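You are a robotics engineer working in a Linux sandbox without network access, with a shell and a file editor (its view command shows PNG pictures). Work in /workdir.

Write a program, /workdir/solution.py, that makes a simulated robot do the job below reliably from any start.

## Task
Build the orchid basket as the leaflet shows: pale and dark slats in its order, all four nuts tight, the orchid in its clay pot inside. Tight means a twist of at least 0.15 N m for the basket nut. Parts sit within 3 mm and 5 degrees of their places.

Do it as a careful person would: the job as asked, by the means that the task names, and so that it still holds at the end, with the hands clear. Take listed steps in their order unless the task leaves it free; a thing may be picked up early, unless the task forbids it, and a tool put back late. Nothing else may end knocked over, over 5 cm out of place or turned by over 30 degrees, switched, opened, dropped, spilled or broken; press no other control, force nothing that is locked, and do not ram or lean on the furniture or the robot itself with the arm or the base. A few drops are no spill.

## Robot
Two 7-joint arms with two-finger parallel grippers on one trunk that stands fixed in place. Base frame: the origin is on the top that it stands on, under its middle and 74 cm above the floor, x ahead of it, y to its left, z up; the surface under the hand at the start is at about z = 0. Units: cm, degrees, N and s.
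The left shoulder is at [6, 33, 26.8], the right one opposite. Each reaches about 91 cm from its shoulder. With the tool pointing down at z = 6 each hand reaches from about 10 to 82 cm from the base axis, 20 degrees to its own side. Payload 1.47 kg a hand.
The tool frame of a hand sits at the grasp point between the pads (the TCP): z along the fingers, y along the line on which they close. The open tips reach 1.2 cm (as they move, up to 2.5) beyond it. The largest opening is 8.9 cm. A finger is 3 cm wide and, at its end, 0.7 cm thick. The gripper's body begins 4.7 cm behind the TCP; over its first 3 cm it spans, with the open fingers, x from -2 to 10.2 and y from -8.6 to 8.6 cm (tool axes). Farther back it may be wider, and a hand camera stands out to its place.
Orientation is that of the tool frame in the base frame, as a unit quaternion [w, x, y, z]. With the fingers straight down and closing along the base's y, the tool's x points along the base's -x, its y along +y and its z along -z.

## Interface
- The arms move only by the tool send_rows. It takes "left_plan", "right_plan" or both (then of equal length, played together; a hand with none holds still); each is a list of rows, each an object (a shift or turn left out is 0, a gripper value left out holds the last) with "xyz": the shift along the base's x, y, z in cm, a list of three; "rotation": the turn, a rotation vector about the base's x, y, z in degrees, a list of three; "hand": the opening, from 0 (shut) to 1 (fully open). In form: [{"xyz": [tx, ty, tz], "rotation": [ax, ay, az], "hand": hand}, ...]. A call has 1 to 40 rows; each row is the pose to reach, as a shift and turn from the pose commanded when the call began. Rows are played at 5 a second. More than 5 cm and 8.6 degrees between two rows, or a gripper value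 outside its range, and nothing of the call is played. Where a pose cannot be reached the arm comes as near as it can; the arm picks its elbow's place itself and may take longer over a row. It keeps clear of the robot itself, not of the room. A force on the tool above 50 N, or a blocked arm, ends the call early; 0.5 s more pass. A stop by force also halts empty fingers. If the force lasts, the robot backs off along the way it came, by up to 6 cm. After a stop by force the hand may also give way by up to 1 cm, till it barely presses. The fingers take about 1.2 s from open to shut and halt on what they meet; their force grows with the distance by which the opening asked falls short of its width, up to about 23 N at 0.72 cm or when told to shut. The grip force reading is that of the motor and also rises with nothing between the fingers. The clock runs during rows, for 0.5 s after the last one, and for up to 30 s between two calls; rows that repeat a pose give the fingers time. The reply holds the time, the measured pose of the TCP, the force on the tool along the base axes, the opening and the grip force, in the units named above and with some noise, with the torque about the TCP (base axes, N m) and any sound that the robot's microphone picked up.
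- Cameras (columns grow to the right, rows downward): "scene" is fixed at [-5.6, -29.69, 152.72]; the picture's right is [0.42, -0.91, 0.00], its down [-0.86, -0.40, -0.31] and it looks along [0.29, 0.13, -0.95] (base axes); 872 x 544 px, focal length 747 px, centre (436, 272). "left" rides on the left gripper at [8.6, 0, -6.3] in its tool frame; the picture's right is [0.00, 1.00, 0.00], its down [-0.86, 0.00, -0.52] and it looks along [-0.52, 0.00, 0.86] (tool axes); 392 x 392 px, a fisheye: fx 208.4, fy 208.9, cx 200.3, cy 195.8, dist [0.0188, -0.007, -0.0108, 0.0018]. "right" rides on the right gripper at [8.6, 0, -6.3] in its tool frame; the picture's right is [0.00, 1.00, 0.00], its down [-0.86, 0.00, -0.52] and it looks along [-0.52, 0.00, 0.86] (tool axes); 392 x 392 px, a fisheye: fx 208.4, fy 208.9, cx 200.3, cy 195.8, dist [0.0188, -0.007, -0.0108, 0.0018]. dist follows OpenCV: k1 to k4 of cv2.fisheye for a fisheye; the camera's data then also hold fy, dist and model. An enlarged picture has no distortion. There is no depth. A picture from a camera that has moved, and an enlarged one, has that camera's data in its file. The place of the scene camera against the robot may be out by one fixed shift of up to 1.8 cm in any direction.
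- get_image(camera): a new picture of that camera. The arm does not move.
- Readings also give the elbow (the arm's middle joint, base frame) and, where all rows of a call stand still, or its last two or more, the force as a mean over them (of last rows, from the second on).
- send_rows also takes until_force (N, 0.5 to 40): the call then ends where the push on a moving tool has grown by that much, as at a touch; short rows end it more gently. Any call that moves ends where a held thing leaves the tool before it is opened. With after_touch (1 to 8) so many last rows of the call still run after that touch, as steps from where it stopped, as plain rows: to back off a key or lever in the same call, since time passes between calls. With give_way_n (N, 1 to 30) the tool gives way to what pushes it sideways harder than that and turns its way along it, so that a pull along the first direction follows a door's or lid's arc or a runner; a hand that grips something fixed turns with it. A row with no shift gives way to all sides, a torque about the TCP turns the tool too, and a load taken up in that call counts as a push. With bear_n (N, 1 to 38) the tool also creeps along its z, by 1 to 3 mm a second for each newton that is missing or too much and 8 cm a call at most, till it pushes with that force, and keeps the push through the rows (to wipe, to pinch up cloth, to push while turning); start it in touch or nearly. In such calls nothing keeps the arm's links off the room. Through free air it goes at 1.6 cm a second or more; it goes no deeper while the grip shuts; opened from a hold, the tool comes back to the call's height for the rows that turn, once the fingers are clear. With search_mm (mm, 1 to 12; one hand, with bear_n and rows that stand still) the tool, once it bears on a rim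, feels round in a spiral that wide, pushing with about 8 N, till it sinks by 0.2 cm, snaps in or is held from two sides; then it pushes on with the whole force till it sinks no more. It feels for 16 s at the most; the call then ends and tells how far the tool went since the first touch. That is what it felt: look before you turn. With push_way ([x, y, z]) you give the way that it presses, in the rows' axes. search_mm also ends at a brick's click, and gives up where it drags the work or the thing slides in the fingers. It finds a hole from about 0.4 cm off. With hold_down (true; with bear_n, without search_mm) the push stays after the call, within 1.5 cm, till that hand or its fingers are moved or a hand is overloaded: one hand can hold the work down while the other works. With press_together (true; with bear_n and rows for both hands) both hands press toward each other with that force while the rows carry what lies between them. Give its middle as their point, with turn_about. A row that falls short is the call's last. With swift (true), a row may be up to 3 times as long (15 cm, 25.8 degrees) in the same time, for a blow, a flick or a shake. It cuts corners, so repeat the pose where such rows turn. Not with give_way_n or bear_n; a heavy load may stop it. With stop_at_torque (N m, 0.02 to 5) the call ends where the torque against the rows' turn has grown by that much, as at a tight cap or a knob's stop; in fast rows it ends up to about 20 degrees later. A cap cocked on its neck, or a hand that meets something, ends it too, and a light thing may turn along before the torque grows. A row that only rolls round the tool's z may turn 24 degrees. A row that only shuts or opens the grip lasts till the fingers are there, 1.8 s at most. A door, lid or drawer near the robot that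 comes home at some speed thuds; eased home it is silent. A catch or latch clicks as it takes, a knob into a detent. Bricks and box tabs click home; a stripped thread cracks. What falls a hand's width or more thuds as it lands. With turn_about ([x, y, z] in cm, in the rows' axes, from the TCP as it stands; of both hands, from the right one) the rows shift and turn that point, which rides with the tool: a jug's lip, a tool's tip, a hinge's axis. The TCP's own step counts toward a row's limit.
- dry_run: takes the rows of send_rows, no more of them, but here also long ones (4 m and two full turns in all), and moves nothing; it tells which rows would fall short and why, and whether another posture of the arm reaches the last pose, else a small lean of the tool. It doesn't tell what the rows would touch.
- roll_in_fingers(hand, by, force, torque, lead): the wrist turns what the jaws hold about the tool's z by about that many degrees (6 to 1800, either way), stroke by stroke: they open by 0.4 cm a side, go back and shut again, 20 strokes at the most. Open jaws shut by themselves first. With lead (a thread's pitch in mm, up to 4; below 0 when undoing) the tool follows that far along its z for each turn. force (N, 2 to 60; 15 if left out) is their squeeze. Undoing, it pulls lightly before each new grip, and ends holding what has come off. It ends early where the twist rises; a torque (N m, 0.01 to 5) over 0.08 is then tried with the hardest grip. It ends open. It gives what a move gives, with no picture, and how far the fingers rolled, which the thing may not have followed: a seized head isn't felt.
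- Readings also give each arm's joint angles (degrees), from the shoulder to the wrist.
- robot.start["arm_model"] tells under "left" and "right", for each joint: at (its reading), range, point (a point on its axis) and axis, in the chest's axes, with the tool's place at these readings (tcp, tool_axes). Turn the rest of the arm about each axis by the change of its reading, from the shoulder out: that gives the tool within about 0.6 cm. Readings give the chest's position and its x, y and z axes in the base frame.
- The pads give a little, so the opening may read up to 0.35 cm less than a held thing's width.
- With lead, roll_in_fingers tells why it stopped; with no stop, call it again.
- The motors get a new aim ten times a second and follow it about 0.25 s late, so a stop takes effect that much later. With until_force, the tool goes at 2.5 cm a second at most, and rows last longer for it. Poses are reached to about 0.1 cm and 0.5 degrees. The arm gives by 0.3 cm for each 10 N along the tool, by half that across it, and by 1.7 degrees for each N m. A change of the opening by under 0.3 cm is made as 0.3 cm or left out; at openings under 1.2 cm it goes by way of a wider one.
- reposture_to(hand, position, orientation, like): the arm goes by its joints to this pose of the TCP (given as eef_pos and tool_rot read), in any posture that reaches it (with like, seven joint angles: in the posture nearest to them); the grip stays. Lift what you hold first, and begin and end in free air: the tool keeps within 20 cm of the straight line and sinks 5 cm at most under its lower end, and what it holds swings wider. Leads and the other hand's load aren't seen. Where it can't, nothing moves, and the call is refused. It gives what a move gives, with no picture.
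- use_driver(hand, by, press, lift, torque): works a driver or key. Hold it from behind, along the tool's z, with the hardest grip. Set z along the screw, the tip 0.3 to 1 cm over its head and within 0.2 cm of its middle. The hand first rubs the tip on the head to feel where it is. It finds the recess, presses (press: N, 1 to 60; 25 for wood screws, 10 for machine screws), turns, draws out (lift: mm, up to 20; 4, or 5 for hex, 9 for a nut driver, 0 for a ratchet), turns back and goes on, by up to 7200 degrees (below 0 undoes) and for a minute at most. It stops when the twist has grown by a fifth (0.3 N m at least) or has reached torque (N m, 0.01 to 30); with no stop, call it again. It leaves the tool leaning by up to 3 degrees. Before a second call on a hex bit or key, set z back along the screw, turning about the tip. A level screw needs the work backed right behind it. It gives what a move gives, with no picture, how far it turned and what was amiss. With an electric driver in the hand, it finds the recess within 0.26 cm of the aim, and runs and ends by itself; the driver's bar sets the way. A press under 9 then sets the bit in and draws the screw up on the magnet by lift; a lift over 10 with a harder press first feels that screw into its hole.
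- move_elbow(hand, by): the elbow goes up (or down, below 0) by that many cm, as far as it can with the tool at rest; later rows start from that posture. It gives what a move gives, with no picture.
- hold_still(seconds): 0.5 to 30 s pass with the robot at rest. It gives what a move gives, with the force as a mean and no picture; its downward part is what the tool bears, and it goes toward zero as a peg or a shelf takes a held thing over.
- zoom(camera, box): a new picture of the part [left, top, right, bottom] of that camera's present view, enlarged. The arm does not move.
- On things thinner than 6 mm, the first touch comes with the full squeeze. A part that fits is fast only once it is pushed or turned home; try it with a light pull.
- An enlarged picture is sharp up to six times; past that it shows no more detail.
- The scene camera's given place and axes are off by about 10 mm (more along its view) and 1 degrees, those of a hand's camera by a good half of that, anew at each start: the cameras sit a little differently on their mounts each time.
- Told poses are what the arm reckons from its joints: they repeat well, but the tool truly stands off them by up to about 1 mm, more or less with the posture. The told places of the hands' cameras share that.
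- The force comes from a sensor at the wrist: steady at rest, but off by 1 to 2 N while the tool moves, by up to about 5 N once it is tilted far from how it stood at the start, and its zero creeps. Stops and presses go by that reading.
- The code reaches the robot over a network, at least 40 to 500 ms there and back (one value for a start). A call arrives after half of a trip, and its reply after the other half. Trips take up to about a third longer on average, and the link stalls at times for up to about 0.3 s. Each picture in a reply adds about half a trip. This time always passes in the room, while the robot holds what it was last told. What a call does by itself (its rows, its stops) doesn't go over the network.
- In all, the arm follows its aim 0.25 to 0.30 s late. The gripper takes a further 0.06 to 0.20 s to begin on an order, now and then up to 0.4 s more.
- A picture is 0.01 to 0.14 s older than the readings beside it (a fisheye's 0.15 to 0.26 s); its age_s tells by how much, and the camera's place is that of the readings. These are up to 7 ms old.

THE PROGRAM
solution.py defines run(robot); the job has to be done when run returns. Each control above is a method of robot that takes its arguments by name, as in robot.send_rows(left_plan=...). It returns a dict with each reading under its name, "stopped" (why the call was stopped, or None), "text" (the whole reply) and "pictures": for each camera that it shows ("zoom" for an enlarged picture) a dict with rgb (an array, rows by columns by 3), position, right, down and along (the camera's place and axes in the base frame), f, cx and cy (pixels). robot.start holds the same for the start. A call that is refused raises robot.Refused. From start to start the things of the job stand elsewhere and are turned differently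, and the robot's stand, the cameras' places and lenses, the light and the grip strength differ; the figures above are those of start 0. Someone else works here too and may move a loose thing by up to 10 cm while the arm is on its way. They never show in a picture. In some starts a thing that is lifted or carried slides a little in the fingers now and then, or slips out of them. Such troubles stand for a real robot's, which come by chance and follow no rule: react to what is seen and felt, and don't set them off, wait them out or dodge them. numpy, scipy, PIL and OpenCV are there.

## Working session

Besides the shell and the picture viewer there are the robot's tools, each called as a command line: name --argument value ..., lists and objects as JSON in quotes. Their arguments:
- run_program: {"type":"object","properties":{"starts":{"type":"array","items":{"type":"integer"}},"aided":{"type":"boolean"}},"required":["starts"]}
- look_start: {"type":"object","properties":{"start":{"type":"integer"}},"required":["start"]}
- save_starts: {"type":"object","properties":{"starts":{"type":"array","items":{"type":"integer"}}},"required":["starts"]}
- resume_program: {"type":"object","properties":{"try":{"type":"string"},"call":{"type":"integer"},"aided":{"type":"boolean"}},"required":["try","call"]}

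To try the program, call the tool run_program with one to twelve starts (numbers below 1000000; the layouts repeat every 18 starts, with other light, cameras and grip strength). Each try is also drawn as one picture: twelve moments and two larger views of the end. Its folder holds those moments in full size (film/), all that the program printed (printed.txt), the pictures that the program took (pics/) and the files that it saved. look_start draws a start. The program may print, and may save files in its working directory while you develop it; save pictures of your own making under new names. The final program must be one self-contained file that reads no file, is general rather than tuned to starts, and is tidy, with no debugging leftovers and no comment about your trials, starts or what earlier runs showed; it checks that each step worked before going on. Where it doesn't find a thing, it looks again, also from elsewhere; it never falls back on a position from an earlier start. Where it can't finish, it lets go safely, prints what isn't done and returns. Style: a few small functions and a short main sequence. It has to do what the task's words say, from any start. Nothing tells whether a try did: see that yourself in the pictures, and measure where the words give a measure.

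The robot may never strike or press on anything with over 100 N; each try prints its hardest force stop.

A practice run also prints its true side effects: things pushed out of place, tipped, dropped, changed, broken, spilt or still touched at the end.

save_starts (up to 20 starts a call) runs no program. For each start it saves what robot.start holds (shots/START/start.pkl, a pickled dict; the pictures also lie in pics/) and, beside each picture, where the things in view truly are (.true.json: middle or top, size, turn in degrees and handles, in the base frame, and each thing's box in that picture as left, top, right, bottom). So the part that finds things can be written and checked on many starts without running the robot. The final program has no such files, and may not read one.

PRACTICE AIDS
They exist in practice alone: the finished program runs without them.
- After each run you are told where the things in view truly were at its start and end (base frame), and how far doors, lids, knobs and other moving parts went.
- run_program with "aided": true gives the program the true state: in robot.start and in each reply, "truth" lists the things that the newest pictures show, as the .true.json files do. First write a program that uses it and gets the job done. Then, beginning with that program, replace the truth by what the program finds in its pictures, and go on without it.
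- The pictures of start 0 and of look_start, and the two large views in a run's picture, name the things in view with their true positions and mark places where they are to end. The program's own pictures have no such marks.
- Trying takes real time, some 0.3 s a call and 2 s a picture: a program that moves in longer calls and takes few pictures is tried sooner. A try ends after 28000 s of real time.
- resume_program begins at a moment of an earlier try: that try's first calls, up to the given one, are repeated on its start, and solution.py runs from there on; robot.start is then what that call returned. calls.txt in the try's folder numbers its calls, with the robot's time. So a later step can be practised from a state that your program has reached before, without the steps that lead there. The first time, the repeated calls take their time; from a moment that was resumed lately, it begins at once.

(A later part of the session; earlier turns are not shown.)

run_program --starts '[26,36,40,42,43,46,48,49,53]' --aided true

```text
start 26: the program ran to its end; ended at 413 s after 157 calls; force stops 0; side effects: none; picture: runs/023_start26/film.png
truly, at the start (base frame, cm): basket floor middle [18.5, -11.9, 5.7], turned -92.0 degrees; clay pot middle [43.8, 6.7, 3.8], turned -90.0 degrees; orchid middle [45.1, 19.9, 10.5], turned -81.0 degrees; pale basket slat middle [25.2, 1.1, 0.6], turned -9.0 degrees; pale basket slat middle [30.1, 6.6, 0.6], turned 2.0 degrees; pale basket slat middle [26.2, 11.3, 0.6], turned -3.0 degrees; pale basket slat middle [19.7, 36.4, 0.6], turned -10.0 degrees; dark basket slat middle [36.3, -17.3, 0.6], turned -4.0 degrees; dark basket slat middle [32.4, -27.5, 0.6], turned 155.0 degrees; dark basket slat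 middle [46.8, -51.6, 0.6], turned -162.0 degrees; dark basket slat middle [31.6, -40.1, 0.6], turned 18.0 degrees; pale basket slat middle [29.3, 19.7, 0.6], turned 11.0 degrees; pale basket slat middle [28.1, 25.6, 0.6], turned 4.0 degrees; pale basket slat middle [24.6, -51.9, 0.6], turned -1.0 degrees; pale basket slat middle [24.3, -65.5, 0.6], turned -34.0 degrees; dark basket slat middle [28.0, -46.5, 0.6], turned 3.0 degrees
truly, at the end (base frame, cm): basket floor middle [18.5, -11.9, 5.7], turned -92.0 degrees; clay pot middle [18.7, -11.9, 5.5], turned -69.0 degrees; orchid middle [45.1, 19.9, 10.5], turned -81.0 degrees; pale basket slat middle [25.2, 1.1, 0.6], turned -9.0 degrees; pale basket slat middle [30.1, 6.6, 0.6], turned 2.0 degrees; pale basket slat middle [26.2, 11.3, 0.6], turned -3.0 degrees; pale basket slat middle [19.7, 36.4, 0.6], turned -10.0 degrees; dark basket slat middle [36.3, -17.3, 0.6], turned -4.0 degrees; dark basket slat middle [32.4, -27.5, 0.6], turned 155.0 degrees; dark basket slat middle [46.8, -51.6, 0.6], turned -162.0 degrees; dark basket slat middle [31.6, -40.1, 0.6], turned 18.0 degrees; pale basket slat middle [29.3, 19.7, 0.6], turned 11.0 degrees; pale basket slat middle [28.1, 25.6, 0.6], turned 4.0 degrees; pale basket slat middle [24.6, -51.9, 0.6], turned -1.0 degrees; pale basket slat middle [24.3, -65.5, 0.6], turned -34.0 degrees; dark basket slat middle [28.0, -46.5, 0.6], turned 3.0 degrees
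nut ok 222.2
pot ok 405.5
max elbow y 40.69 side 48.85598323069283 cpu 78 {'reposture_to': 171, 'get_image': 0, 'zoom': 0, 'send_rows': 242}

start 36: the program ran to its end; ended at 554 s after 199 calls; force stops 0; side effects: none; picture: runs/023_start36/film.png
truly, at the start (base frame, cm): basket floor middle [36.0, -13.0, 5.7], turned -90.0 degrees; clay pot middle [44.6, 3.3, 3.8], turned -12.0 degrees; orchid middle [53.6, 20.1, 10.5], turned -62.0 degrees; pale basket slat middle [23.9, 0.2, 0.6], turned -13.0 degrees; pale basket slat middle [29.7, 7.2, 0.6], turned -3.0 degrees; pale basket slat middle [31.7, 13.2, 0.6], turned -178.0 degrees; pale basket slat middle [22.6, 37.9, 0.6], turned -85.0 degrees; dark basket slat middle [26.3, -26.7, 0.6], turned 2.0 degrees; dark basket slat middle [49.1, -15.1, 0.6], turned 96.0 degrees; dark basket slat middle [21.8, -37.8, 0.6], turned 30.0 degrees; dark basket slat middle [34.0, -65.4, 0.6], turned -147.0 degrees; pale basket slat middle [33.6, 18.9, 0.6], turned 3.0 degrees; pale basket slat middle [35.4, 25.3, 0.6], turned -6.0 degrees; pale basket slat middle [58.0, -45.5, 0.6], turned -65.0 degrees; pale basket slat middle [34.2, -57.3, 0.6], turned 1.0 degrees; dark basket slat middle [40.7, -42.6, 0.6], turned -60.0 degrees
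truly, at the end (base frame, cm): basket floor middle [36.0, -13.0, 5.7], turned -90.0 degrees; clay pot middle [36.1, -13.1, 5.5], turned -135.0 degrees; orchid middle [53.6, 20.1, 10.5], turned -62.0 degrees; pale basket slat middle [23.9, 0.2, 0.6], turned -13.0 degrees; pale basket slat middle [29.7, 7.2, 0.6], turned -3.0 degrees; pale basket slat middle [31.7, 13.2, 0.6], turned -178.0 degrees; pale basket slat middle [22.6, 37.9, 0.6], turned -85.0 degrees; dark basket slat middle [26.3, -26.7, 0.6], turned 2.0 degrees; dark basket slat middle [49.1, -15.1, 0.6], turned 96.0 degrees; dark basket slat middle [21.8, -37.8, 0.6], turned 30.0 degrees; dark basket slat middle [34.0, -65.4, 0.6], turned -147.0 degrees; pale basket slat middle [33.6, 18.9, 0.6], turned 3.0 degrees; pale basket slat middle [35.4, 25.3, 0.6], turned -6.0 degrees; pale basket slat middle [58.0, -45.5, 0.6], turned -65.0 degrees; pale basket slat middle [34.2, -57.3, 0.6], turned 1.0 degrees; dark basket slat middle [40.6, -42.6, 0.6], turned -59.0 degrees
nut ok 364.6
pot ok 548.0
max elbow y 38.81 side 48.68004975463282 cpu 92 {'reposture_to': 210, 'get_image': 0, 'zoom': 0, 'send_rows': 343}

start 40: the program ran to its end; ended at 531 s after 218 calls; force stops 0; side effects: none; picture: runs/023_start40/film.png
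truly, at the start (base frame, cm): basket floor middle [19.0, -15.7, 5.7], turned 119.0 degrees; clay pot middle [43.8, 3.1, 3.8], turned 56.0 degrees; orchid middle [44.9, 16.7, 10.5], turned -109.0 degrees; pale basket slat middle [29.8, 0.2, 0.6], turned 7.0 degrees; pale basket slat middle [28.9, 7.1, 0.6], turned 2.0 degrees; pale basket slat middle [25.8, 11.9, 0.6], turned 1.0 degrees; pale basket slat middle [21.7, 16.2, 0.6], turned -5.0 degrees; dark basket slat middle [37.5, -20.8, 0.6], turned -95.0 degrees; dark basket slat middle [28.4, -35.8, 0.6], turned -3.0 degrees; dark basket slat middle [49.0, -35.7, 0.6], turned 178.0 degrees; dark basket slat middle [22.1, -41.4, 0.6], turned -1.0 degrees; pale basket slat middle [18.3, 22.3, 0.6], turned -2.0 degrees; pale basket slat middle [24.2, 35.6, 0.6], turned 150.0 degrees; pale basket slat middle [33.5, -51.8, 0.6], turned 3.0 degrees; pale basket slat middle [22.1, -60.8, 0.6], turned 168.0 degrees; dark basket slat middle [30.0, -46.0, 0.6], turned -6.0 degrees
truly, at the end (base frame, cm): basket floor middle [19.0, -15.7, 5.7], turned 119.0 degrees; clay pot middle [43.8, 3.1, 3.8], turned 56.0 degrees; orchid middle [44.9, 16.7, 10.5], turned -109.0 degrees; pale basket slat middle [24.5, 0.5, 0.6], turned -12.0 degrees; pale basket slat middle [28.9, 7.1, 0.6], turned 2.0 degrees; pale basket slat middle [25.8, 11.9, 0.6], turned 1.0 degrees; pale basket slat middle [21.7, 16.2, 0.6], turned -5.0 degrees; dark basket slat middle [37.5, -20.8, 0.6], turned -95.0 degrees; dark basket slat middle [28.4, -35.8, 0.6], turned -3.0 degrees; dark basket slat middle [49.0, -35.7, 0.6], turned 178.0 degrees; dark basket slat middle [22.1, -41.4, 0.6], turned -1.0 degrees; pale basket slat middle [18.3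, 22.3, 0.6], turned -2.0 degrees; pale basket slat middle [24.2, 35.6, 0.6], turned 150.0 degrees; pale basket slat middle [33.5, -51.8, 0.6], turned 3.0 degrees; pale basket slat middle [22.1, -60.8, 0.6], turned 168.0 degrees; dark basket slat middle [30.0, -46.0, 0.6], turned -6.0 degrees
 114 #44 Not done nut no spot
slats ok 512.7
max elbow y 38.31 side 48.698682859179144 cpu 108 {'reposture_to': 217, 'get_image': 0, 'zoom': 0, 'send_rows': 306, 'hold_still': 7}

start 42: the program ran to its end; ended at 639 s after 236 calls; force stops 0; side effects: none; picture: runs/023_start42/film.png
truly, at the start (base frame, cm): basket floor middle [36.0, -13.0, 5.7], turned -90.0 degrees; clay pot middle [48.1, 4.3, 3.8], turned -51.0 degrees; orchid middle [49.0, 19.2, 10.5], turned -89.0 degrees; pale basket slat middle [28.0, -0.2, 0.6], turned -7.0 degrees; pale basket slat middle [32.5, 5.4, 0.6], turned 3.0 degrees; pale basket slat middle [24.1, 10.6, 0.6], turned 7.0 degrees; pale basket slat middle [26.9, 17.8, 0.6], turned 20.0 degrees; dark basket slat middle [40.3, -31.5, 0.6], turned 4.0 degrees; dark basket slat middle [20.4, -18.1, 0.6], turned 67.0 degrees; dark basket slat middle [32.3, -38.4, 0.6], turned 7.0 degrees; dark basket slat middle [34.0, -46.7, 0.6], turned 11.0 degrees; pale basket slat middle [34.2, 31.0, 0.6], turned 177.0 degrees; pale basket slat middle [31.5, 25.5, 0.6], turned 8.0 degrees; pale basket slat middle [32.0, -53.1, 0.6], turned 1.0 degrees; pale basket slat middle [28.1, -61.2, 0.6], turned 10.0 degrees; dark basket slat middle [46.0, -45.6, 0.6], turned 83.0 degrees
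truly, at the end (base frame, cm): basket floor middle [36.0, -13.0, 5.7], turned -90.0 degrees; clay pot middle [48.1, 4.3, 3.8], turned -51.0 degrees; orchid middle [49.0, 19.2, 10.5], turned -89.0 degrees; pale basket slat middle [20.6, 7.2, 0.6], turned 5.0 degrees; pale basket slat middle [32.5, 5.6, 0.6], turned 3.0 degrees; pale basket slat middle [24.1, 10.6, 0.6], turned 7.0 degrees; pale basket slat middle [26.9, 17.8, 0.6], turned 20.0 degrees; dark basket slat middle [40.3, -31.5, 0.6], turned 4.0 degrees; dark basket slat middle [20.4, -18.1, 0.6], turned 67.0 degrees; dark basket slat middle [32.3, -38.4, 0.6], turned 7.0 degrees; dark basket slat middle [34.0, -46.7, 0.6], turned 11.0 degrees; pale basket slat middle [34.2, 31.0, 0.6], turned 177.0 degrees; pale basket slat middle [31.5, 25.5, 0.6], turned 8.0 degrees; pale basket slat middle [32.0, -53.1, 0.6], turned 1.0 degrees; pale basket slat middle [28.1, -61.2, 0.6], turned 10.0 degrees; dark basket slat middle [46.0, -45.6, 0.6], turned 83.0 degrees
 127 #44 Not done nut no spot
 626 #232 Not done slats no pale part could be picked up
max elbow y 39.5 side 48.646390333422815 cpu 206 {'reposture_to': 440, 'get_image': 0, 'zoom': 0, 'send_rows': 194, 'hold_still': 4}

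start 43: the program ran to its end; ended at 776 s after 319 calls; force stops 1, the hardest at 50 N; side effects: none; picture: runs/023_start43/film.png
truly, at the start (base frame, cm): basket floor middle [31.5, 23.4, 5.7], turned 106.0 degrees; clay pot middle [30.1, 44.0, 3.8], turned 173.0 degrees; orchid middle [45.0, 53.5, 10.5], turned -90.0 degrees; pale basket slat middle [20.4, 37.4, 0.6], turned 4.0 degrees; pale basket slat middle [57.4, 56.9, 0.6], turned -67.0 degrees; pale basket slat middle [49.0, 33.1, 0.6], turned 89.0 degrees; pale basket slat middle [26.6, 51.0, 0.6], turned 1.0 degrees; dark basket slat middle [25.9, 8.4, 0.6], turned -10.0 degrees; dark basket slat middle [23.9, 2.7, 0.6], turned -2.0 degrees; dark basket slat middle [29.0, -2.0, 0.6], turned -1.0 degrees; dark basket slat middle [29.0, -7.0, 0.6], turned 1.0 degrees; pale basket slat middle [32.4, 74.1, 0.6], turned 156.0 degrees; pale basket slat middle [30.6, 61.3, 0.6], turned 152.0 degrees; pale basket slat middle [35.0, -14.2, 0.6], turned 162.0 degrees; pale basket slat middle [37.3, -30.9, 0.6], turned -160.0 degrees; dark basket slat middle [12.3, -12.2, 0.6], turned 0.0 degrees
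truly, at the end (base frame, cm): 
 113 #45 Not done nut no spot
slats ok 756.2
max elbow y 47.5 side 83.83151002144183 cpu 196 {'reposture_to': 354, 'get_image': 0, 'zoom': 0, 'send_rows': 415, 'hold_still': 7}

start 46: the program ran to its end; ended at 607 s after 236 calls; force stops 0; side effects: none; picture: runs/023_start46/film.png
truly, at the start (base frame, cm): basket floor middle [34.6, -18.6, 5.7], turned 171.0 degrees; clay pot middle [43.4, -3.2, 3.8], turned -171.0 degrees; orchid middle [53.5, 20.0, 10.5], turned -97.0 degrees; pale basket slat middle [26.6, -2.5, 0.6], turned 156.0 degrees; pale basket slat middle [35.9, 6.9, 0.6], turned -1.0 degrees; pale basket slat middle [34.0, 11.4, 0.6], turned -5.0 degrees; pale basket slat middle [34.0, 16.0, 0.6], turned 1.0 degrees; dark basket slat middle [49.7, -3.8, 0.6], turned -90.0 degrees; dark basket slat middle [27.9, -33.2, 0.6], turned -175.0 degrees; dark basket slat middle [28.6, -49.5, 0.6], turned 175.0 degrees; dark basket slat middle [27.9, -41.9, 0.6], turned -174.0 degrees; pale basket slat middle [23.2, 20.6, 0.6], turned 2.0 degrees; pale basket slat middle [31.4, 29.8, 0.6], turned 2.0 degrees; pale basket slat middle [30.8, -63.6, 0.6], turned -170.0 degrees; pale basket slat middle [36.8, -56.3, 0.6], turned -13.0 degrees; dark basket slat middle [56.6, -46.3, 0.6], turned 9.0 degrees
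truly, at the end (base frame, cm): 
nut ok 340.3
slats ok 589.8
max elbow y 39.5 side 48.62549445829264 cpu 123 {'reposture_to': 205, 'get_image': 0, 'zoom': 0, 'send_rows': 394, 'hold_still': 7}

start 48: the program ran to its end; ended at 472 s after 183 calls; force stops 0; side effects: none; picture: runs/023_start48/film.png
truly, at the start (base frame, cm): basket floor middle [28.2, -10.7, 5.7], turned -90.0 degrees; clay pot middle [50.1, 14.2, 3.8], turned 69.0 degrees; orchid middle [48.8, 28.0, 10.5], turned -75.0 degrees; pale basket slat middle [27.9, 11.6, 0.6], turned 4.0 degrees; pale basket slat middle [21.1, 3.6, 0.6], turned -5.0 degrees; pale basket slat middle [32.5, 22.8, 0.6], turned -30.0 degrees; pale basket slat middle [30.1, 49.3, 0.6], turned -175.0 degrees; dark basket slat middle [41.1, -10.1, 0.6], turned 80.0 degrees; dark basket slat middle [33.9, -23.1, 0.6], turned 3.0 degrees; dark basket slat middle [47.1, -26.2, 0.6], turned 93.0 degrees; dark basket slat middle [25.6, -29.2, 0.6], turned 5.0 degrees; pale basket slat middle [30.8, 30.5, 0.6], turned -1.0 degrees; pale basket slat middle [23.8, 37.9, 0.6], turned 16.0 degrees; pale basket slat middle [55.3, -35.2, 0.6], turned -120.0 degrees; pale basket slat middle [39.3, -43.2, 0.6], turned -171.0 degrees; dark basket slat middle [19.9, -37.8, 0.6], turned 165.0 degrees
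truly, at the end (base frame, cm): basket floor middle [28.2, -10.7, 5.7], turned -90.0 degrees; clay pot middle [28.2, -10.9, 5.5], turned 75.0 degrees; orchid middle [48.8, 28.0, 10.5], turned -75.0 degrees; pale basket slat middle [27.9, 11.6, 0.6], turned 4.0 degrees; pale basket slat middle [21.1, 3.6, 0.6], turned -5.0 degrees; pale basket slat middle [32.5, 22.8, 0.6], turned -30.0 degrees; pale basket slat middle [30.1, 49.3, 0.6], turned -175.0 degrees; dark basket slat middle [41.1, -10.1, 0.6], turned 80.0 degrees; dark basket slat middle [33.9, -23.1, 0.6], turned 3.0 degrees; dark basket slat middle [47.1, -26.2, 0.6], turned 93.0 degrees; dark basket slat middle [25.6, -29.2, 0.6], turned 5.0 degrees; pale basket slat middle [30.8, 30.5, 0.6], turned -1.0 degrees; pale basket slat middle [23.8, 37.9, 0.6], turned 16.0 degrees; pale basket slat middle [55.3, -35.2, 0.6], turned -120.0 degrees; pale basket slat middle [39.3, -43.2, 0.6], turned -171.0 degrees; dark basket slat middle [19.9, -37.8, 0.6], turned 165.0 degrees
nut ok 296.9
pot ok 466.9
max elbow y 38.59 side 58.965507045526685 cpu 89 {'reposture_to': 192, 'get_image': 0, 'zoom': 0, 'send_rows': 280}

start 49: the program ran to its end; ended at 538 s after 211 calls; force stops 0; side effects: none; picture: runs/023_start49/film.png
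truly, at the start (base frame, cm): basket floor middle [25.9, -10.7, 5.7], turned 176.0 degrees; clay pot middle [44.4, -3.6, 3.8], turned -13.0 degrees; orchid middle [55.2, 22.5, 10.5], turned -66.0 degrees; pale basket slat middle [36.9, 5.6, 0.6], turned -12.0 degrees; pale basket slat middle [34.1, 11.6, 0.6], turned 3.0 degrees; pale basket slat middle [34.0, 16.0, 0.6], turned -1.0 degrees; pale basket slat middle [34.3, 21.2, 0.6], turned -5.0 degrees; dark basket slat middle [29.0, -25.7, 0.6], turned 161.0 degrees; dark basket slat middle [47.4, -24.7, 0.6], turned -78.0 degrees; dark basket slat middle [32.5, -32.8, 0.6], turned 1.0 degrees; dark basket slat middle [33.4, -37.2, 0.6], turned -2.0 degrees; pale basket slat middle [24.9, 28.2, 0.6], turned -15.0 degrees; pale basket slat middle [23.5, 38.4, 0.6], turned 157.0 degrees; pale basket slat middle [26.4, -47.2, 0.6], turned -180.0 degrees; pale basket slat middle [27.6, -60.0, 0.6], turned 80.0 degrees; dark basket slat middle [32.9, -43.0, 0.6], turned -4.0 degrees
truly, at the end (base frame, cm): basket floor middle [25.9, -10.7, 5.7], turned 176.0 degrees; clay pot middle [44.4, -3.6, 3.8], turned -13.0 degrees; orchid middle [55.2, 22.5, 10.5], turned -66.0 degrees; pale basket slat middle [36.9, 5.6, 0.6], turned -12.0 degrees; pale basket slat middle [34.1, 11.6, 0.6], turned 3.0 degrees; pale basket slat middle [34.0, 16.0, 0.6], turned -1.0 degrees; pale basket slat middle [34.3, 21.2, 0.6], turned -5.0 degrees; dark basket slat middle [29.2, -25.9, 0.6], turned 152.0 degrees; dark basket slat middle [47.4, -24.7, 0.6], turned -78.0 degrees; dark basket slat middle [32.5, -32.8, 0.6], turned 1.0 degrees; dark basket slat middle [33.4, -37.2, 0.6], turned -2.0 degrees; pale basket slat middle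 [24.9, 28.2, 0.6], turned -15.0 degrees; pale basket slat middle [23.5, 38.4, 0.6], turned 157.0 degrees; pale basket slat middle [26.4, -47.2, 0.6], turned -180.0 degrees; pale basket slat middle [27.6, -60.0, 0.6], turned 80.0 degrees; dark basket slat middle [32.9, -43.0, 0.6], turned -4.0 degrees
nut ok 239.4
slats ok 519.0
max elbow y 38.7 side 54.137481756331844 cpu 116 {'reposture_to': 186, 'get_image': 0, 'zoom': 0, 'send_rows': 343, 'hold_still': 7}

start 53: the program ran to its end; ended at 516 s after 220 calls; force stops 0; side effects: none; picture: runs/023_start53/film.png
truly, at the start (base frame, cm): basket floor middle [31.9, 22.9, 5.7], turned 165.0 degrees; clay pot middle [47.5, 27.6, 3.8], turned -88.0 degrees; orchid middle [46.6, 53.5, 10.5], turned -98.0 degrees; pale basket slat middle [31.0, 35.6, 0.6], turned 1.0 degrees; pale basket slat middle [39.8, 42.1, 0.6], turned 1.0 degrees; pale basket slat middle [29.0, 46.0, 0.6], turned -1.0 degrees; pale basket slat middle [22.5, 49.6, 0.6], turned 0.0 degrees; dark basket slat middle [25.8, 7.5, 0.6], turned 5.0 degrees; dark basket slat middle [25.5, 2.4, 0.6], turned -5.0 degrees; dark basket slat middle [26.6, -2.6, 0.6], turned -2.0 degrees; dark basket slat middle [31.7, -6.8, 0.6], turned 1.0 degrees; pale basket slat middle [17.8, 57.8, 0.6], turned -8.0 degrees; pale basket slat middle [19.5, 74.6, 0.6], turned 157.0 degrees; pale basket slat middle [21.8, -29.5, 0.6], turned 47.0 degrees; pale basket slat middle [28.4, -19.2, 0.6], turned -175.0 degrees; dark basket slat middle [18.5, -11.8, 0.6], turned -7.0 degrees
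truly, at the end (base frame, cm): basket floor middle [31.9, 22.9, 5.7], turned 165.0 degrees; clay pot middle [47.5, 27.6, 3.8], turned -88.0 degrees; orchid middle [46.6, 53.5, 10.5], turned -98.0 degrees; pale basket slat middle [31.0, 35.6, 0.6], turned 1.0 degrees; pale basket slat middle [39.8, 42.1, 0.6], turned 1.0 degrees; pale basket slat middle [29.0, 46.0, 0.6], turned -1.0 degrees; pale basket slat middle [22.5, 49.6, 0.6], turned 0.0 degrees; dark basket slat middle [25.8, 7.5, 0.6], turned 5.0 degrees; dark basket slat middle [25.5, 2.4, 0.6], turned -5.0 degrees; dark basket slat middle [26.6, -2.6, 0.6], turned -2.0 degrees; dark basket slat middle [31.7, -6.8, 0.6], turned 1.0 degrees; pale basket slat middle [17.8, 57.8, 0.6], turned -8.0 degrees; pale basket slat middle [19.5, 74.6, 0.6], turned 157.0 degrees; pale basket slat middle [21.8, -29.5, 0.6], turned 47.0 degrees; pale basket slat middle [28.4, -19.2, 0.6], turned -175.0 degrees; dark basket slat middle [18.5, -11.8, 0.6], turned -7.0 degrees
nut ok 225.8
slats ok 498.8
max elbow y 48.3 side 83.80915737138932 cpu 118 {'reposture_to': 178, 'get_image': 0, 'zoom': 0, 'send_rows': 331, 'hold_still': 6}
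```

```bash
cd /workdir && ls && wc -l src/*
```

```text
__pycache__
cal0.py
cam0.py
chk.py
col.py
dev.py
e1.py
e2.py
ed.py
ev.py
exp1.py
exp10.py
exp11.py
exp12.py
exp13.py
exp13b.py
exp14.py
exp14b.py
exp2.py
exp3.py
exp4.py
exp5.py
exp6.py
exp7.py
exp8.py
exp9.py
ld.py
lib0.py
lib1.py
mk.sh
mont.py
mounts.py
pics
runs
setup5.py
shots
solution.py
src
src_old1
src_old2
src_old3
src_old4
start0
sv.py
t1.py
t10.py
t11.py
t12.py
t13.py
t14.py
t15.py
t16.py
t17.py
t18.py
t19.py
t2.py
t20.py
t21.py
t22.py
t23.py
t24.py
t25.py
t26.py
t27.py
t28.py
t29.py
t3.py
t30.py
t31.py
t4.py
t5.py
t6.py
t7.py
t8.py
t9.py
tile.py
tr.py
v
v.png
  198 src/a_head.py
   60 src/b_view.py
  134 src/c_find.py
  247 src/d_fit.py
  177 src/e_arm.py
  110 src/f_table.py
  302 src/g_job.py
  195 src/h_steps.py
 1423 total
```

```bash
cd /workdir && cat src/a_head* src/b_view* src/c_find*
```

```text
"""Builds the orchid basket: pot, seven layers of slats, four nuts, orchid.

Only the hand cameras are used. Lengths are in cm, angles in degrees, all in the base frame.
"""
from dataclasses import dataclass, replace
from itertools import islice, product

import cv2
import numpy as np
from scipy.optimize import least_squares
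from scipy.spatial import cKDTree
from scipy.spatial.transform import Rotation

# The kit, and the leaflet's layers from the floor up.
LAYERS = ("pale", "pale", "dark", "dark", "pale", "pale", "dark")
SLAT_LENGTH, SLAT_WIDTH, SLAT_HEIGHT, SLAT_HOLE = 15.6, 2.0, 1.2, 0.39
FLOOR_HALF, FLOOR_TOP = 8.0, 1.7
ROD_OFFSET, ROD_TOP, ROD_RADIUS, ROD_FACE = 6.0, 11.4, 0.3, 0.22
CORNERS = [(a, b) for a in (-ROD_OFFSET, ROD_OFFSET) for b in (-ROD_OFFSET, ROD_OFFSET)]
STACK_TOP = FLOOR_TOP + len(LAYERS) * SLAT_HEIGHT
POT_RADIUS, POT_HEIGHT, POT_BOTTOM = 2.9, 7.5, 0.5
NUT_RADIUS, NUT_HEIGHT, NUT_HOLE, NUT_COLLAR = 1.22, 1.6, 0.32, 0.6
NUT_PITCH_MM, NUT_TWIST = 1.0, 0.22  # in N m, with a margin over the 0.15 asked for
STAND_RADIUS, STAND_TOP = 3.6, 0.5
CANE_TOP, ORCHID_TOP = 18.6, 20.0  # over the orchid's foot
FLOWERS = np.array([[3.0, 0.2, 17.7], [5.45, 0.2, 18.9], [7.65, 0.2, 18.8]])

FULL_OPENING = 8.9
TRAVEL = 25.0  # the empty hand clears everything on the table at this height
HOVER = 7.5  # a part is measured from this far above the grip on it
LOWEST = 8.7  # beside the seated pot the hand goes no lower than this
STEEP = 42.0  # a hand that leans more than this comes in from above, not along its fingers
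UP = np.array([0.0, 0.0, 1.0])


@dataclass
class Grasp:
    """How a kind of part is taken from above."""
    width: float
    opening: float
    height: float  # of the TCP over the part's foot
    travel: float  # of the TCP while the part is carried
    turns: int  # the part looks the same in this many turned positions
    offsets: tuple = (0.0,)
    leans: tuple = (0.0, 12.0, -12.0, 22.0, -22.0, 35.0, -35.0)
    lift: float = 1.0  # how far it goes straight up before the hand draws back along its fingers
    squeeze: float = 0.0  # the opening that is asked for to hold it


SLAT_GRASP = Grasp(SLAT_WIDTH, 3.3, 2.7, TRAVEL, 2, (0.0, 1.5, -1.5, 2.8, -2.8, 5.5, -5.5), lift=7.0)
GRASPS = {
    "pale": SLAT_GRASP,
    "dark": SLAT_GRASP,
    "nut": Grasp(2.44, 3.8, 3.0, TRAVEL, 12),
    "pot": Grasp(5.7, 7.6, 7.2, 29.5, 12),
    "orchid": Grasp(1.12, 3.5, 17.5, 32.0, 1, (-0.3,), (0.0, 12.0, -12.0), lift=7.0, squeeze=1.0),
    "pot on its side": Grasp(5.6, 7.8, 3.4, 29.5, 1, (2.7,), (-5.0, -20.0, -35.0, 40.0)),
    "nut on its side": Grasp(2.44, 3.8, 2.65, TRAVEL, 1, (0.5,), (-15.0,)),
    "nut on its head": Grasp(2.44, 3.8, 2.65, TRAVEL, 12, (0.3,), (-8.0,)),
}

# A toppled part: what it becomes, when the hand tips it by how much, and sets it down with the TCP how high.
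RIGHTING = {
    "pot on its side": ("pot", 85.0, 6.2),
    "nut on its side": ("nut", 79.0, 2.6),
    "nut on its head": ("nut on its side", 72.0, 2.6),
}


class Failed(Exception):
    """A step can't be finished."""


# ---------------------------------------------------------------- geometry

def wrap(angle, period=360.0):
    return (angle + period / 2) % period - period / 2


def heading(yaw):
    turn = np.radians(yaw)
    return np.stack([np.cos(turn), np.sin(turn), 0 * turn], -1)


def bearing(vector):
    return np.degrees(np.arctan2(vector[1], vector[0]))


def gap(a, b):
    """Distance on the table between two places."""
    return np.linalg.norm(np.asarray(a)[..., :2] - np.asarray(b)[..., :2], axis=-1)


def at_height(place, z):
    return np.array([place[0], place[1], z], float)


def ramp(value, low, high):
    return np.clip((value - low) / (high - low), 0, 1)


def grid(middle, half_x, half_y, step, z, yaw=0.0):
    """Level grid of points round a place; its rows follow the heading."""
    along = np.arange(-round(half_x / step), round(half_x / step) + 1)[:, None, None] * step
    across = np.arange(-round(half_y / step), round(half_y / step) + 1)[None, :, None] * step
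    return at_height(middle, z) + along * heading(yaw) + across * heading(yaw + 90)


def circle(middle, radius, z):
    return at_height(middle, z) + radius * heading(np.arange(0.0, 360, 20))


def pointing_down(yaw, lean=0.0):
    """Tool axes with the camera toward yaw; a lean swings the fingertips toward the camera's side."""
    return Rotation.from_euler("ZXY", [yaw, 180, lean], degrees=True)


@dataclass
class Pose:
    """Of a hand: in the base frame or, as a hold, in the frame of the part that it holds."""
    place: np.ndarray
    yaw: float
    lean: float = 0.0

    @property
    def way(self):
        return heading(self.yaw) * np.sin(np.radians(self.lean)) - UP * np.cos(np.radians(self.lean))

    @property
    def turn(self):
        return pointing_down(self.yaw, self.lean)

    def at(self, z):
        return replace(self, place=at_height(self.place, z))

    def drawn_to(self, z):
        """Moved to height z along the way that it comes in by."""
        way = self.way if abs(self.lean) < STEEP else UP
        return replace(self, place=self.place + way * (z - self.place[2]) / way[2])


@dataclass(eq=False)
class Thing:
    """A part, or a place for one; place is the middle of its foot. The top of a part on its side points toward yaw."""
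    kind: str
    place: np.ndarray
    yaw: float = 0.0
    score: float = 1.0

    @property
    def part(self):
        return self.kind.split()[0]

    def point(self, along, across, z):
        return at_height(self.place, z) + along * heading(self.yaw) + across * heading(self.yaw + 90)

    def local(self, points):
        shift = np.asarray(points)[..., :2] - self.place[:2]
        return shift @ heading(self.yaw)[:2], shift @ heading(self.yaw + 90)[:2]

    def is_same(self, other):
        """Whether two sightings are of one part."""
        along, across = self.local(other.place)
        if self.part in LAYERS:
            return other.part == self.part and abs(along) < 6 and abs(across) < 1.3
        return other.part == self.part and (self.part != "nut" or np.hypot(along, across) < 1.8)

    def box(self, half, top):
        return np.array([self.point(a, b, z) for a in (-half, half) for b in (-half, half) for z in (0, top)])

    def locate(self, part):
        """A part whose place is given in this thing's frame."""
        return replace(part, place=self.point(*part.place), yaw=self.yaw + part.yaw)

    def turned(self, turns=None):
        """The same part in so many turned positions, or in each of those that look alike."""
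        turns = turns or GRASPS[self.kind].turns
        return [replace(self, yaw=self.yaw + 360 * k / turns) for k in range(turns)]

    def hand(self, hold):
        """The pose of a hand that has this hold on the part."""
        return Pose(self.point(*hold.place[:2], self.place[2] + hold.place[2]), self.yaw + hold.yaw, hold.lean)


def round_body(thing):
    """The convex pieces of a pot or a nut, standing or on its side, as points on their rims."""
    pieces, middle, lying = {
        "pot": ([[(2.15, 0.0), (POT_RADIUS, POT_HEIGHT)]], POT_HEIGHT / 2, 85.0),
        "nut": ([[(0.66, 0.0), (0.66, NUT_COLLAR)], [(NUT_RADIUS, NUT_COLLAR), (NUT_RADIUS, NUT_HEIGHT)]], 1.1, 90.0),
    }[thing.part]
    rims = np.array([np.concatenate([circle((0, 0), radius, z - middle) for radius, z in piece]) for piece in pieces])
    rims = rims @ Rotation.from_euler("ZY", [thing.yaw, lying * thing.kind.endswith("side")], degrees=True).as_matrix().T
    return rims + thing.place - rims[..., 2].min() * UP


def carried(hand, hold, points):
    """Where points of a held part are; they are given in the part's own frame."""
    return hand.place + (points - hold.place) @ (hand.turn * hold.turn.inv()).as_matrix().T

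# ---------------------------------------------------------------- cameras

class View:
    """A picture with its camera; mount corrects the camera's told place and axes."""

    def __init__(self, picture, mount):
        told = Rotation.from_matrix(np.array([picture[k] for k in ("right", "down", "along")]).T)
        self.picture = picture
        self.rgb = picture["rgb"].astype(np.float32)
        self.axes = (told * Rotation.from_rotvec(mount[3:], degrees=True)).as_matrix()
        self.eye = picture["position"] + told.apply(mount[:3])
        self.focal = np.array([picture["f"], picture.get("fy", picture["f"])])
        self.centre = np.array([picture["cx"], picture["cy"]])
        self.dist = picture.get("dist")

    def pixel(self, points):
        local = (np.asarray(points) - self.eye) @ self.axes
        side, depth = local[..., :2], local[..., 2:]
        if self.dist is None:
            return side / np.maximum(depth, 1e-3) * self.focal + self.centre
        radius = np.linalg.norm(side, axis=-1, keepdims=True) + 1e-9
        angle = np.minimum(np.arctan2(radius, depth), 1.4)
        bent = angle * np.polyval([*self.dist[::-1], 1.0], angle ** 2)
        return side / radius * bent * self.focal + self.centre

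    def sample(self, points, image=None):
        """The picture, or a map made from it, at a 2-D array of points in the room."""
        where = np.clip(self.pixel(points), -9, 9999).astype(np.float32)
        return cv2.remap(self.rgb if image is None else image, where[..., 0], where[..., 1], cv2.INTER_LINEAR)

    def shadow(self, points, z):
        """Where points appear when they are taken to lie at height z."""
        rays = np.asarray(points) - self.eye
        return self.eye + rays * (z - self.eye[2]) / np.minimum(rays[..., 2:], -1.0)


def colour_classes(rgb):
    """Soft maps of the materials, from colours relative to the green table's."""
    log = np.log(cv2.GaussianBlur(rgb, (0, 0), 0.7) + 8)
    red, blue, light = log[..., 0] - log[..., 1], log[..., 2] - log[..., 1], log[..., 1]
    green = (red < -0.07) & (blue < -0.03) & (blue > -0.35) & (light > 3.8)
    if green.sum() < 500:
        raise Failed("the table is not in view")
    red, blue, light = (channel - np.median(channel[green]) for channel in (red, blue, light))
    warm = ramp(red, 0.12, 0.24)
    return {
        "table": ramp(red, 0.16, 0.08) * ramp(abs(blue), 0.25, 0.12) * ramp(light, -1.1, -0.7),
        "wood": ramp(red, 0.22, 0.32),
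        "pale": warm * ramp(blue, -0.02, -0.1) * ramp(light, -0.15, 0.05) * ramp(red, 0.52, 0.42),
        "dark": warm * ramp(blue, -0.14, -0.06) * ramp(light, 0.1, -0.05),
        "clay": ramp(red, 0.56, 0.68) * ramp(blue, 0.1, 0.0),
        "brass": ramp(red, 0.06, 0.14) * np.maximum(ramp(blue, -0.25, -0.45), ramp(light, 0.35, 0.5)),
        "steel": ramp(red, 0.3, 0.24) * ramp(blue, 0.04, 0.12) * ramp(light, -0.4, -0.1),
        "black": ramp(light, -0.35, -0.6) * ramp(red, 0.33, 0.23) * ramp(blue, 0.02, 0.1),
        "flower": ramp(red, 0.28, 0.42) * ramp(blue, 0.18, 0.3),
        "cane": ramp(blue, -0.2, -0.35) * ramp(red, 0.3, 0.2) * ramp(light, -0.1, 0.6),
        "paper": ramp(red, 0.1, 0.16) * ramp(red, 0.34, 0.26) * ramp(blue, -0.12, -0.04) * ramp(light, -0.1, 0.05),
    }


# ---------------------------------------------------------------- finding things

def fit_silhouette(view, shade, guesses):
    """The guess at a pot or a nut that, moved a little, best covers a map of its colour; its score is the overlap."""
    size = np.ptp(round_body(guesses[0])[..., 2])
    step, best = size / 40, replace(guesses[0], score=0.0)
    points = grid(best.place, 80 * step, 80 * step, step, size / 2)
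    seen = view.sample(points, shade.astype(np.float32))
    for guess in guesses:
        shape = np.zeros((111, 111), np.float32)
        rims = view.shadow(round_body(guess), size / 2)
        middle = rims.mean((0, 1))
        for piece in rims:
            cv2.fillConvexPoly(shape, cv2.convexHull(np.round((piece - middle)[:, 1::-1] / step + 55).astype(np.int32)), 1)
        common = cv2.matchTemplate(seen, shape, cv2.TM_CCORR)
        nearby = cv2.matchTemplate(seen, cv2.dilate(shape, np.ones((15, 15))), cv2.TM_CCORR)
        overlap = common / (shape.sum() + nearby - common)
        if overlap.max() > best.score:
            cell = np.unravel_index(overlap.argmax(), overlap.shape)
            best = replace(guess, place=guess.place + at_height(points[55:, 55:][cell] - middle, 0), score=overlap.max())
    return best


def turn_to_flowers(view, orchid):
    """The orchid, turned the way its flowers point; its score is how well they show."""
    turned = [replace(orchid, yaw=yaw) for yaw in np.arange(0.0, 360, 1)]
    spikes = np.array([[turn.point(*flower) for flower in FLOWERS] for turn in turned]) + orchid.place[2] * UP
    blur = 0.5 * view.focal[0] / np.linalg.norm(spikes[0, 0] - view.eye)
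    match = view.sample(spikes, cv2.GaussianBlur(colour_classes(view.rgb)["flower"], (0, 0), blur)).mean(1)
    return replace(turned[match.argmax()], score=match.max())


class Plan:
    """Material maps of one hand picture, seen from straight above."""

    STEP = 0.25

    def __init__(self, view, reach=32.0):
        self.view = view
        self.reach = reach
        self.middle = view.eye + 8 * heading(bearing(view.axes[:, 2]))
        rows, columns = np.indices(view.rgb.shape[:2])
        seen = np.hypot(columns - view.centre[0], rows - view.centre[1]) < 1.0 * view.focal[0]
        seen &= rows < view.centre[1] + 0.14 * view.focal[1]
        self.classes = {name: (image * seen).astype(np.float32) for name, image in colour_classes(view.rgb).items()}
        self.classes["seen"] = seen.astype(np.float32)
        self.hidden = []

    def points(self, z):
        return grid(self.middle, self.reach, self.reach, self.STEP, z)

    def map(self, name, z):
        image = self.view.sample(self.points(z), self.classes[name])
        for corners in self.hidden:
            cells = (self.view.shadow(corners, z)[:, 1::-1] - self.middle[1::-1] + self.reach) / self.STEP
            cv2.fillConvexPoly(image, cv2.convexHull(np.round(cells).astype(np.int32)), 0)
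        return image

    def mean(self, image, along, across, yaw=0.0):
        """Mean of a map over a turned rectangle, given by its two ranges, round each cell."""
        offsets = grid((0, 0), 10, 10, self.STEP, 0)
        u, v = Thing("", np.zeros(2), yaw).local(offsets)
        weight = np.ones(u.shape)
        for value, (low, high) in ((u, along), (v, across)):
            weight *= ramp(np.minimum(value - low, high - value), -self.STEP / 2, self.STEP / 2)
        return cv2.filter2D(image, -1, (weight / weight.sum()).astype(np.float32), borderType=cv2.BORDER_CONSTANT)

    def ring(self, image, inner, outer):
        radius = gap(grid((0, 0), outer, outer, self.STEP, 0), (0, 0))
        weight = ((radius >= inner) & (radius <= outer)).astype(np.float32)
        return cv2.filter2D(image, -1, weight / weight.sum(), borderType=cv2.BORDER_CONSTANT)

    def peaks(self, kind, score, least, apart, yaws=None):
        points, found = self.points(0), []
        score = np.where(points[..., 0] > 5, score, 0)
        while score.max() > least:
            cell = np.unravel_index(score.argmax(), score.shape)
            found.append(Thing(kind, points[cell], 0.0 if yaws is None else yaws[cell], score[cell]))
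            along, across = found[-1].local(points)
            score[(abs(along) < apart[0]) & (abs(across) < apart[1])] = 0
        return found

    def best_turn(self, kind, score_at, yaws, least, apart):
        scores = np.array([score_at(yaw) for yaw in yaws])
        return self.peaks(kind, scores.max(0), least, apart, yaws[scores.argmax(0)])

    def slats(self, kind, least=0.62):
        own, table = self.map(kind, 0.9), self.map("table", 0.9)

        def score_at(yaw):
            halves = [self.mean(own, along, (-0.7, 0.7), yaw) for along in ((-7.5, 0), (0, 7.5))]
            flanks = [self.mean(table, (-7.5, 7.5), across, yaw) for across in ((-2.3, -1.5), (1.5, 2.3))]
            ends = [self.mean(own, along, (-0.7, 0.7), yaw) for along in ((-9.5, -8), (8, 9.5))]
            return np.minimum(*halves) * (0.4 + 0.3 * sum(flanks)) * (1 - 0.3 * sum(ends))

        return self.best_turn(kind, score_at, np.arange(0.0, 180, 4), least, (9, 1.8))

    def nuts(self):
        score = self.ring(self.map("brass", 1.4), 0.4, 1.0) * self.ring(self.map("table", 1.4), 1.9, 2.6)
        return self.peaks("nut", score, 0.5, (2, 2))

    def pots(self, foot=0.0):
        rim, belly = self.map("clay", foot + POT_HEIGHT), self.map("clay", foot + 3)
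        score = self.ring(rim, 0, 2.7) * self.ring(1 - rim, 3.1, 4.0).clip(0) ** 0.5 * self.ring(belly, 0, 2.0)
        return self.peaks("pot", score, 0.5, (6, 6))[:1]

    def floors(self):
        wood, table = self.map("wood", FLOOR_TOP), self.map("table", FLOOR_TOP)

        def score_at(yaw):
            sides = [self.mean(table, (8.2, 9.8), (-6, 6), yaw + turn) for turn in (0, 90, 180, 270)]
            return self.mean(wood, (-7, 7), (-7, 7), yaw) ** 3 * sum(sides) / 4

        return self.best_turn("basket", score_at, np.arange(0.0, 90, 5), 0.45, (16, 16))[:1]

    def orchids(self):
        stand = self.ring(self.map("black", STAND_TOP), 2.4, 3.4) * self.ring(self.map("table", STAND_TOP), 3.9, 4.9)
        stands = self.peaks("orchid", stand, 0.12, (7, 7))
        orchids = [turn_to_flowers(self.view, replace(stand, place=stand.place + STAND_TOP * UP)) for stand in stands]
        return [orchid for orchid in orchids if orchid.score > 0.1][:1]

    def leaflet_edge(self):
        score = self.mean(self.map("paper", 0), (0.3, 1.3), (-3, 3)) * self.mean(self.map("table", 0), (-1.3, -0.3), (-3, 3))
        return [thing.place for thing in self.peaks("leaflet", score, 0.7, (5, 3)) if thing.place[0] > 30]

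    def table_span(self):
        """The values of y at which the table's top is seen."""
        return self.points(0)[0, (self.map("table", 0) > 0.9).sum(0) * self.STEP > 15, 1]

    def covers(self, thing):
        """Whether a thing would have shown well in this picture."""
        corners = thing.box(4.0, 0)[None]
        return gap(thing.place, self.middle) < 0.5 * self.view.eye[2] and self.view.sample(corners, self.classes["seen"]).all()
```

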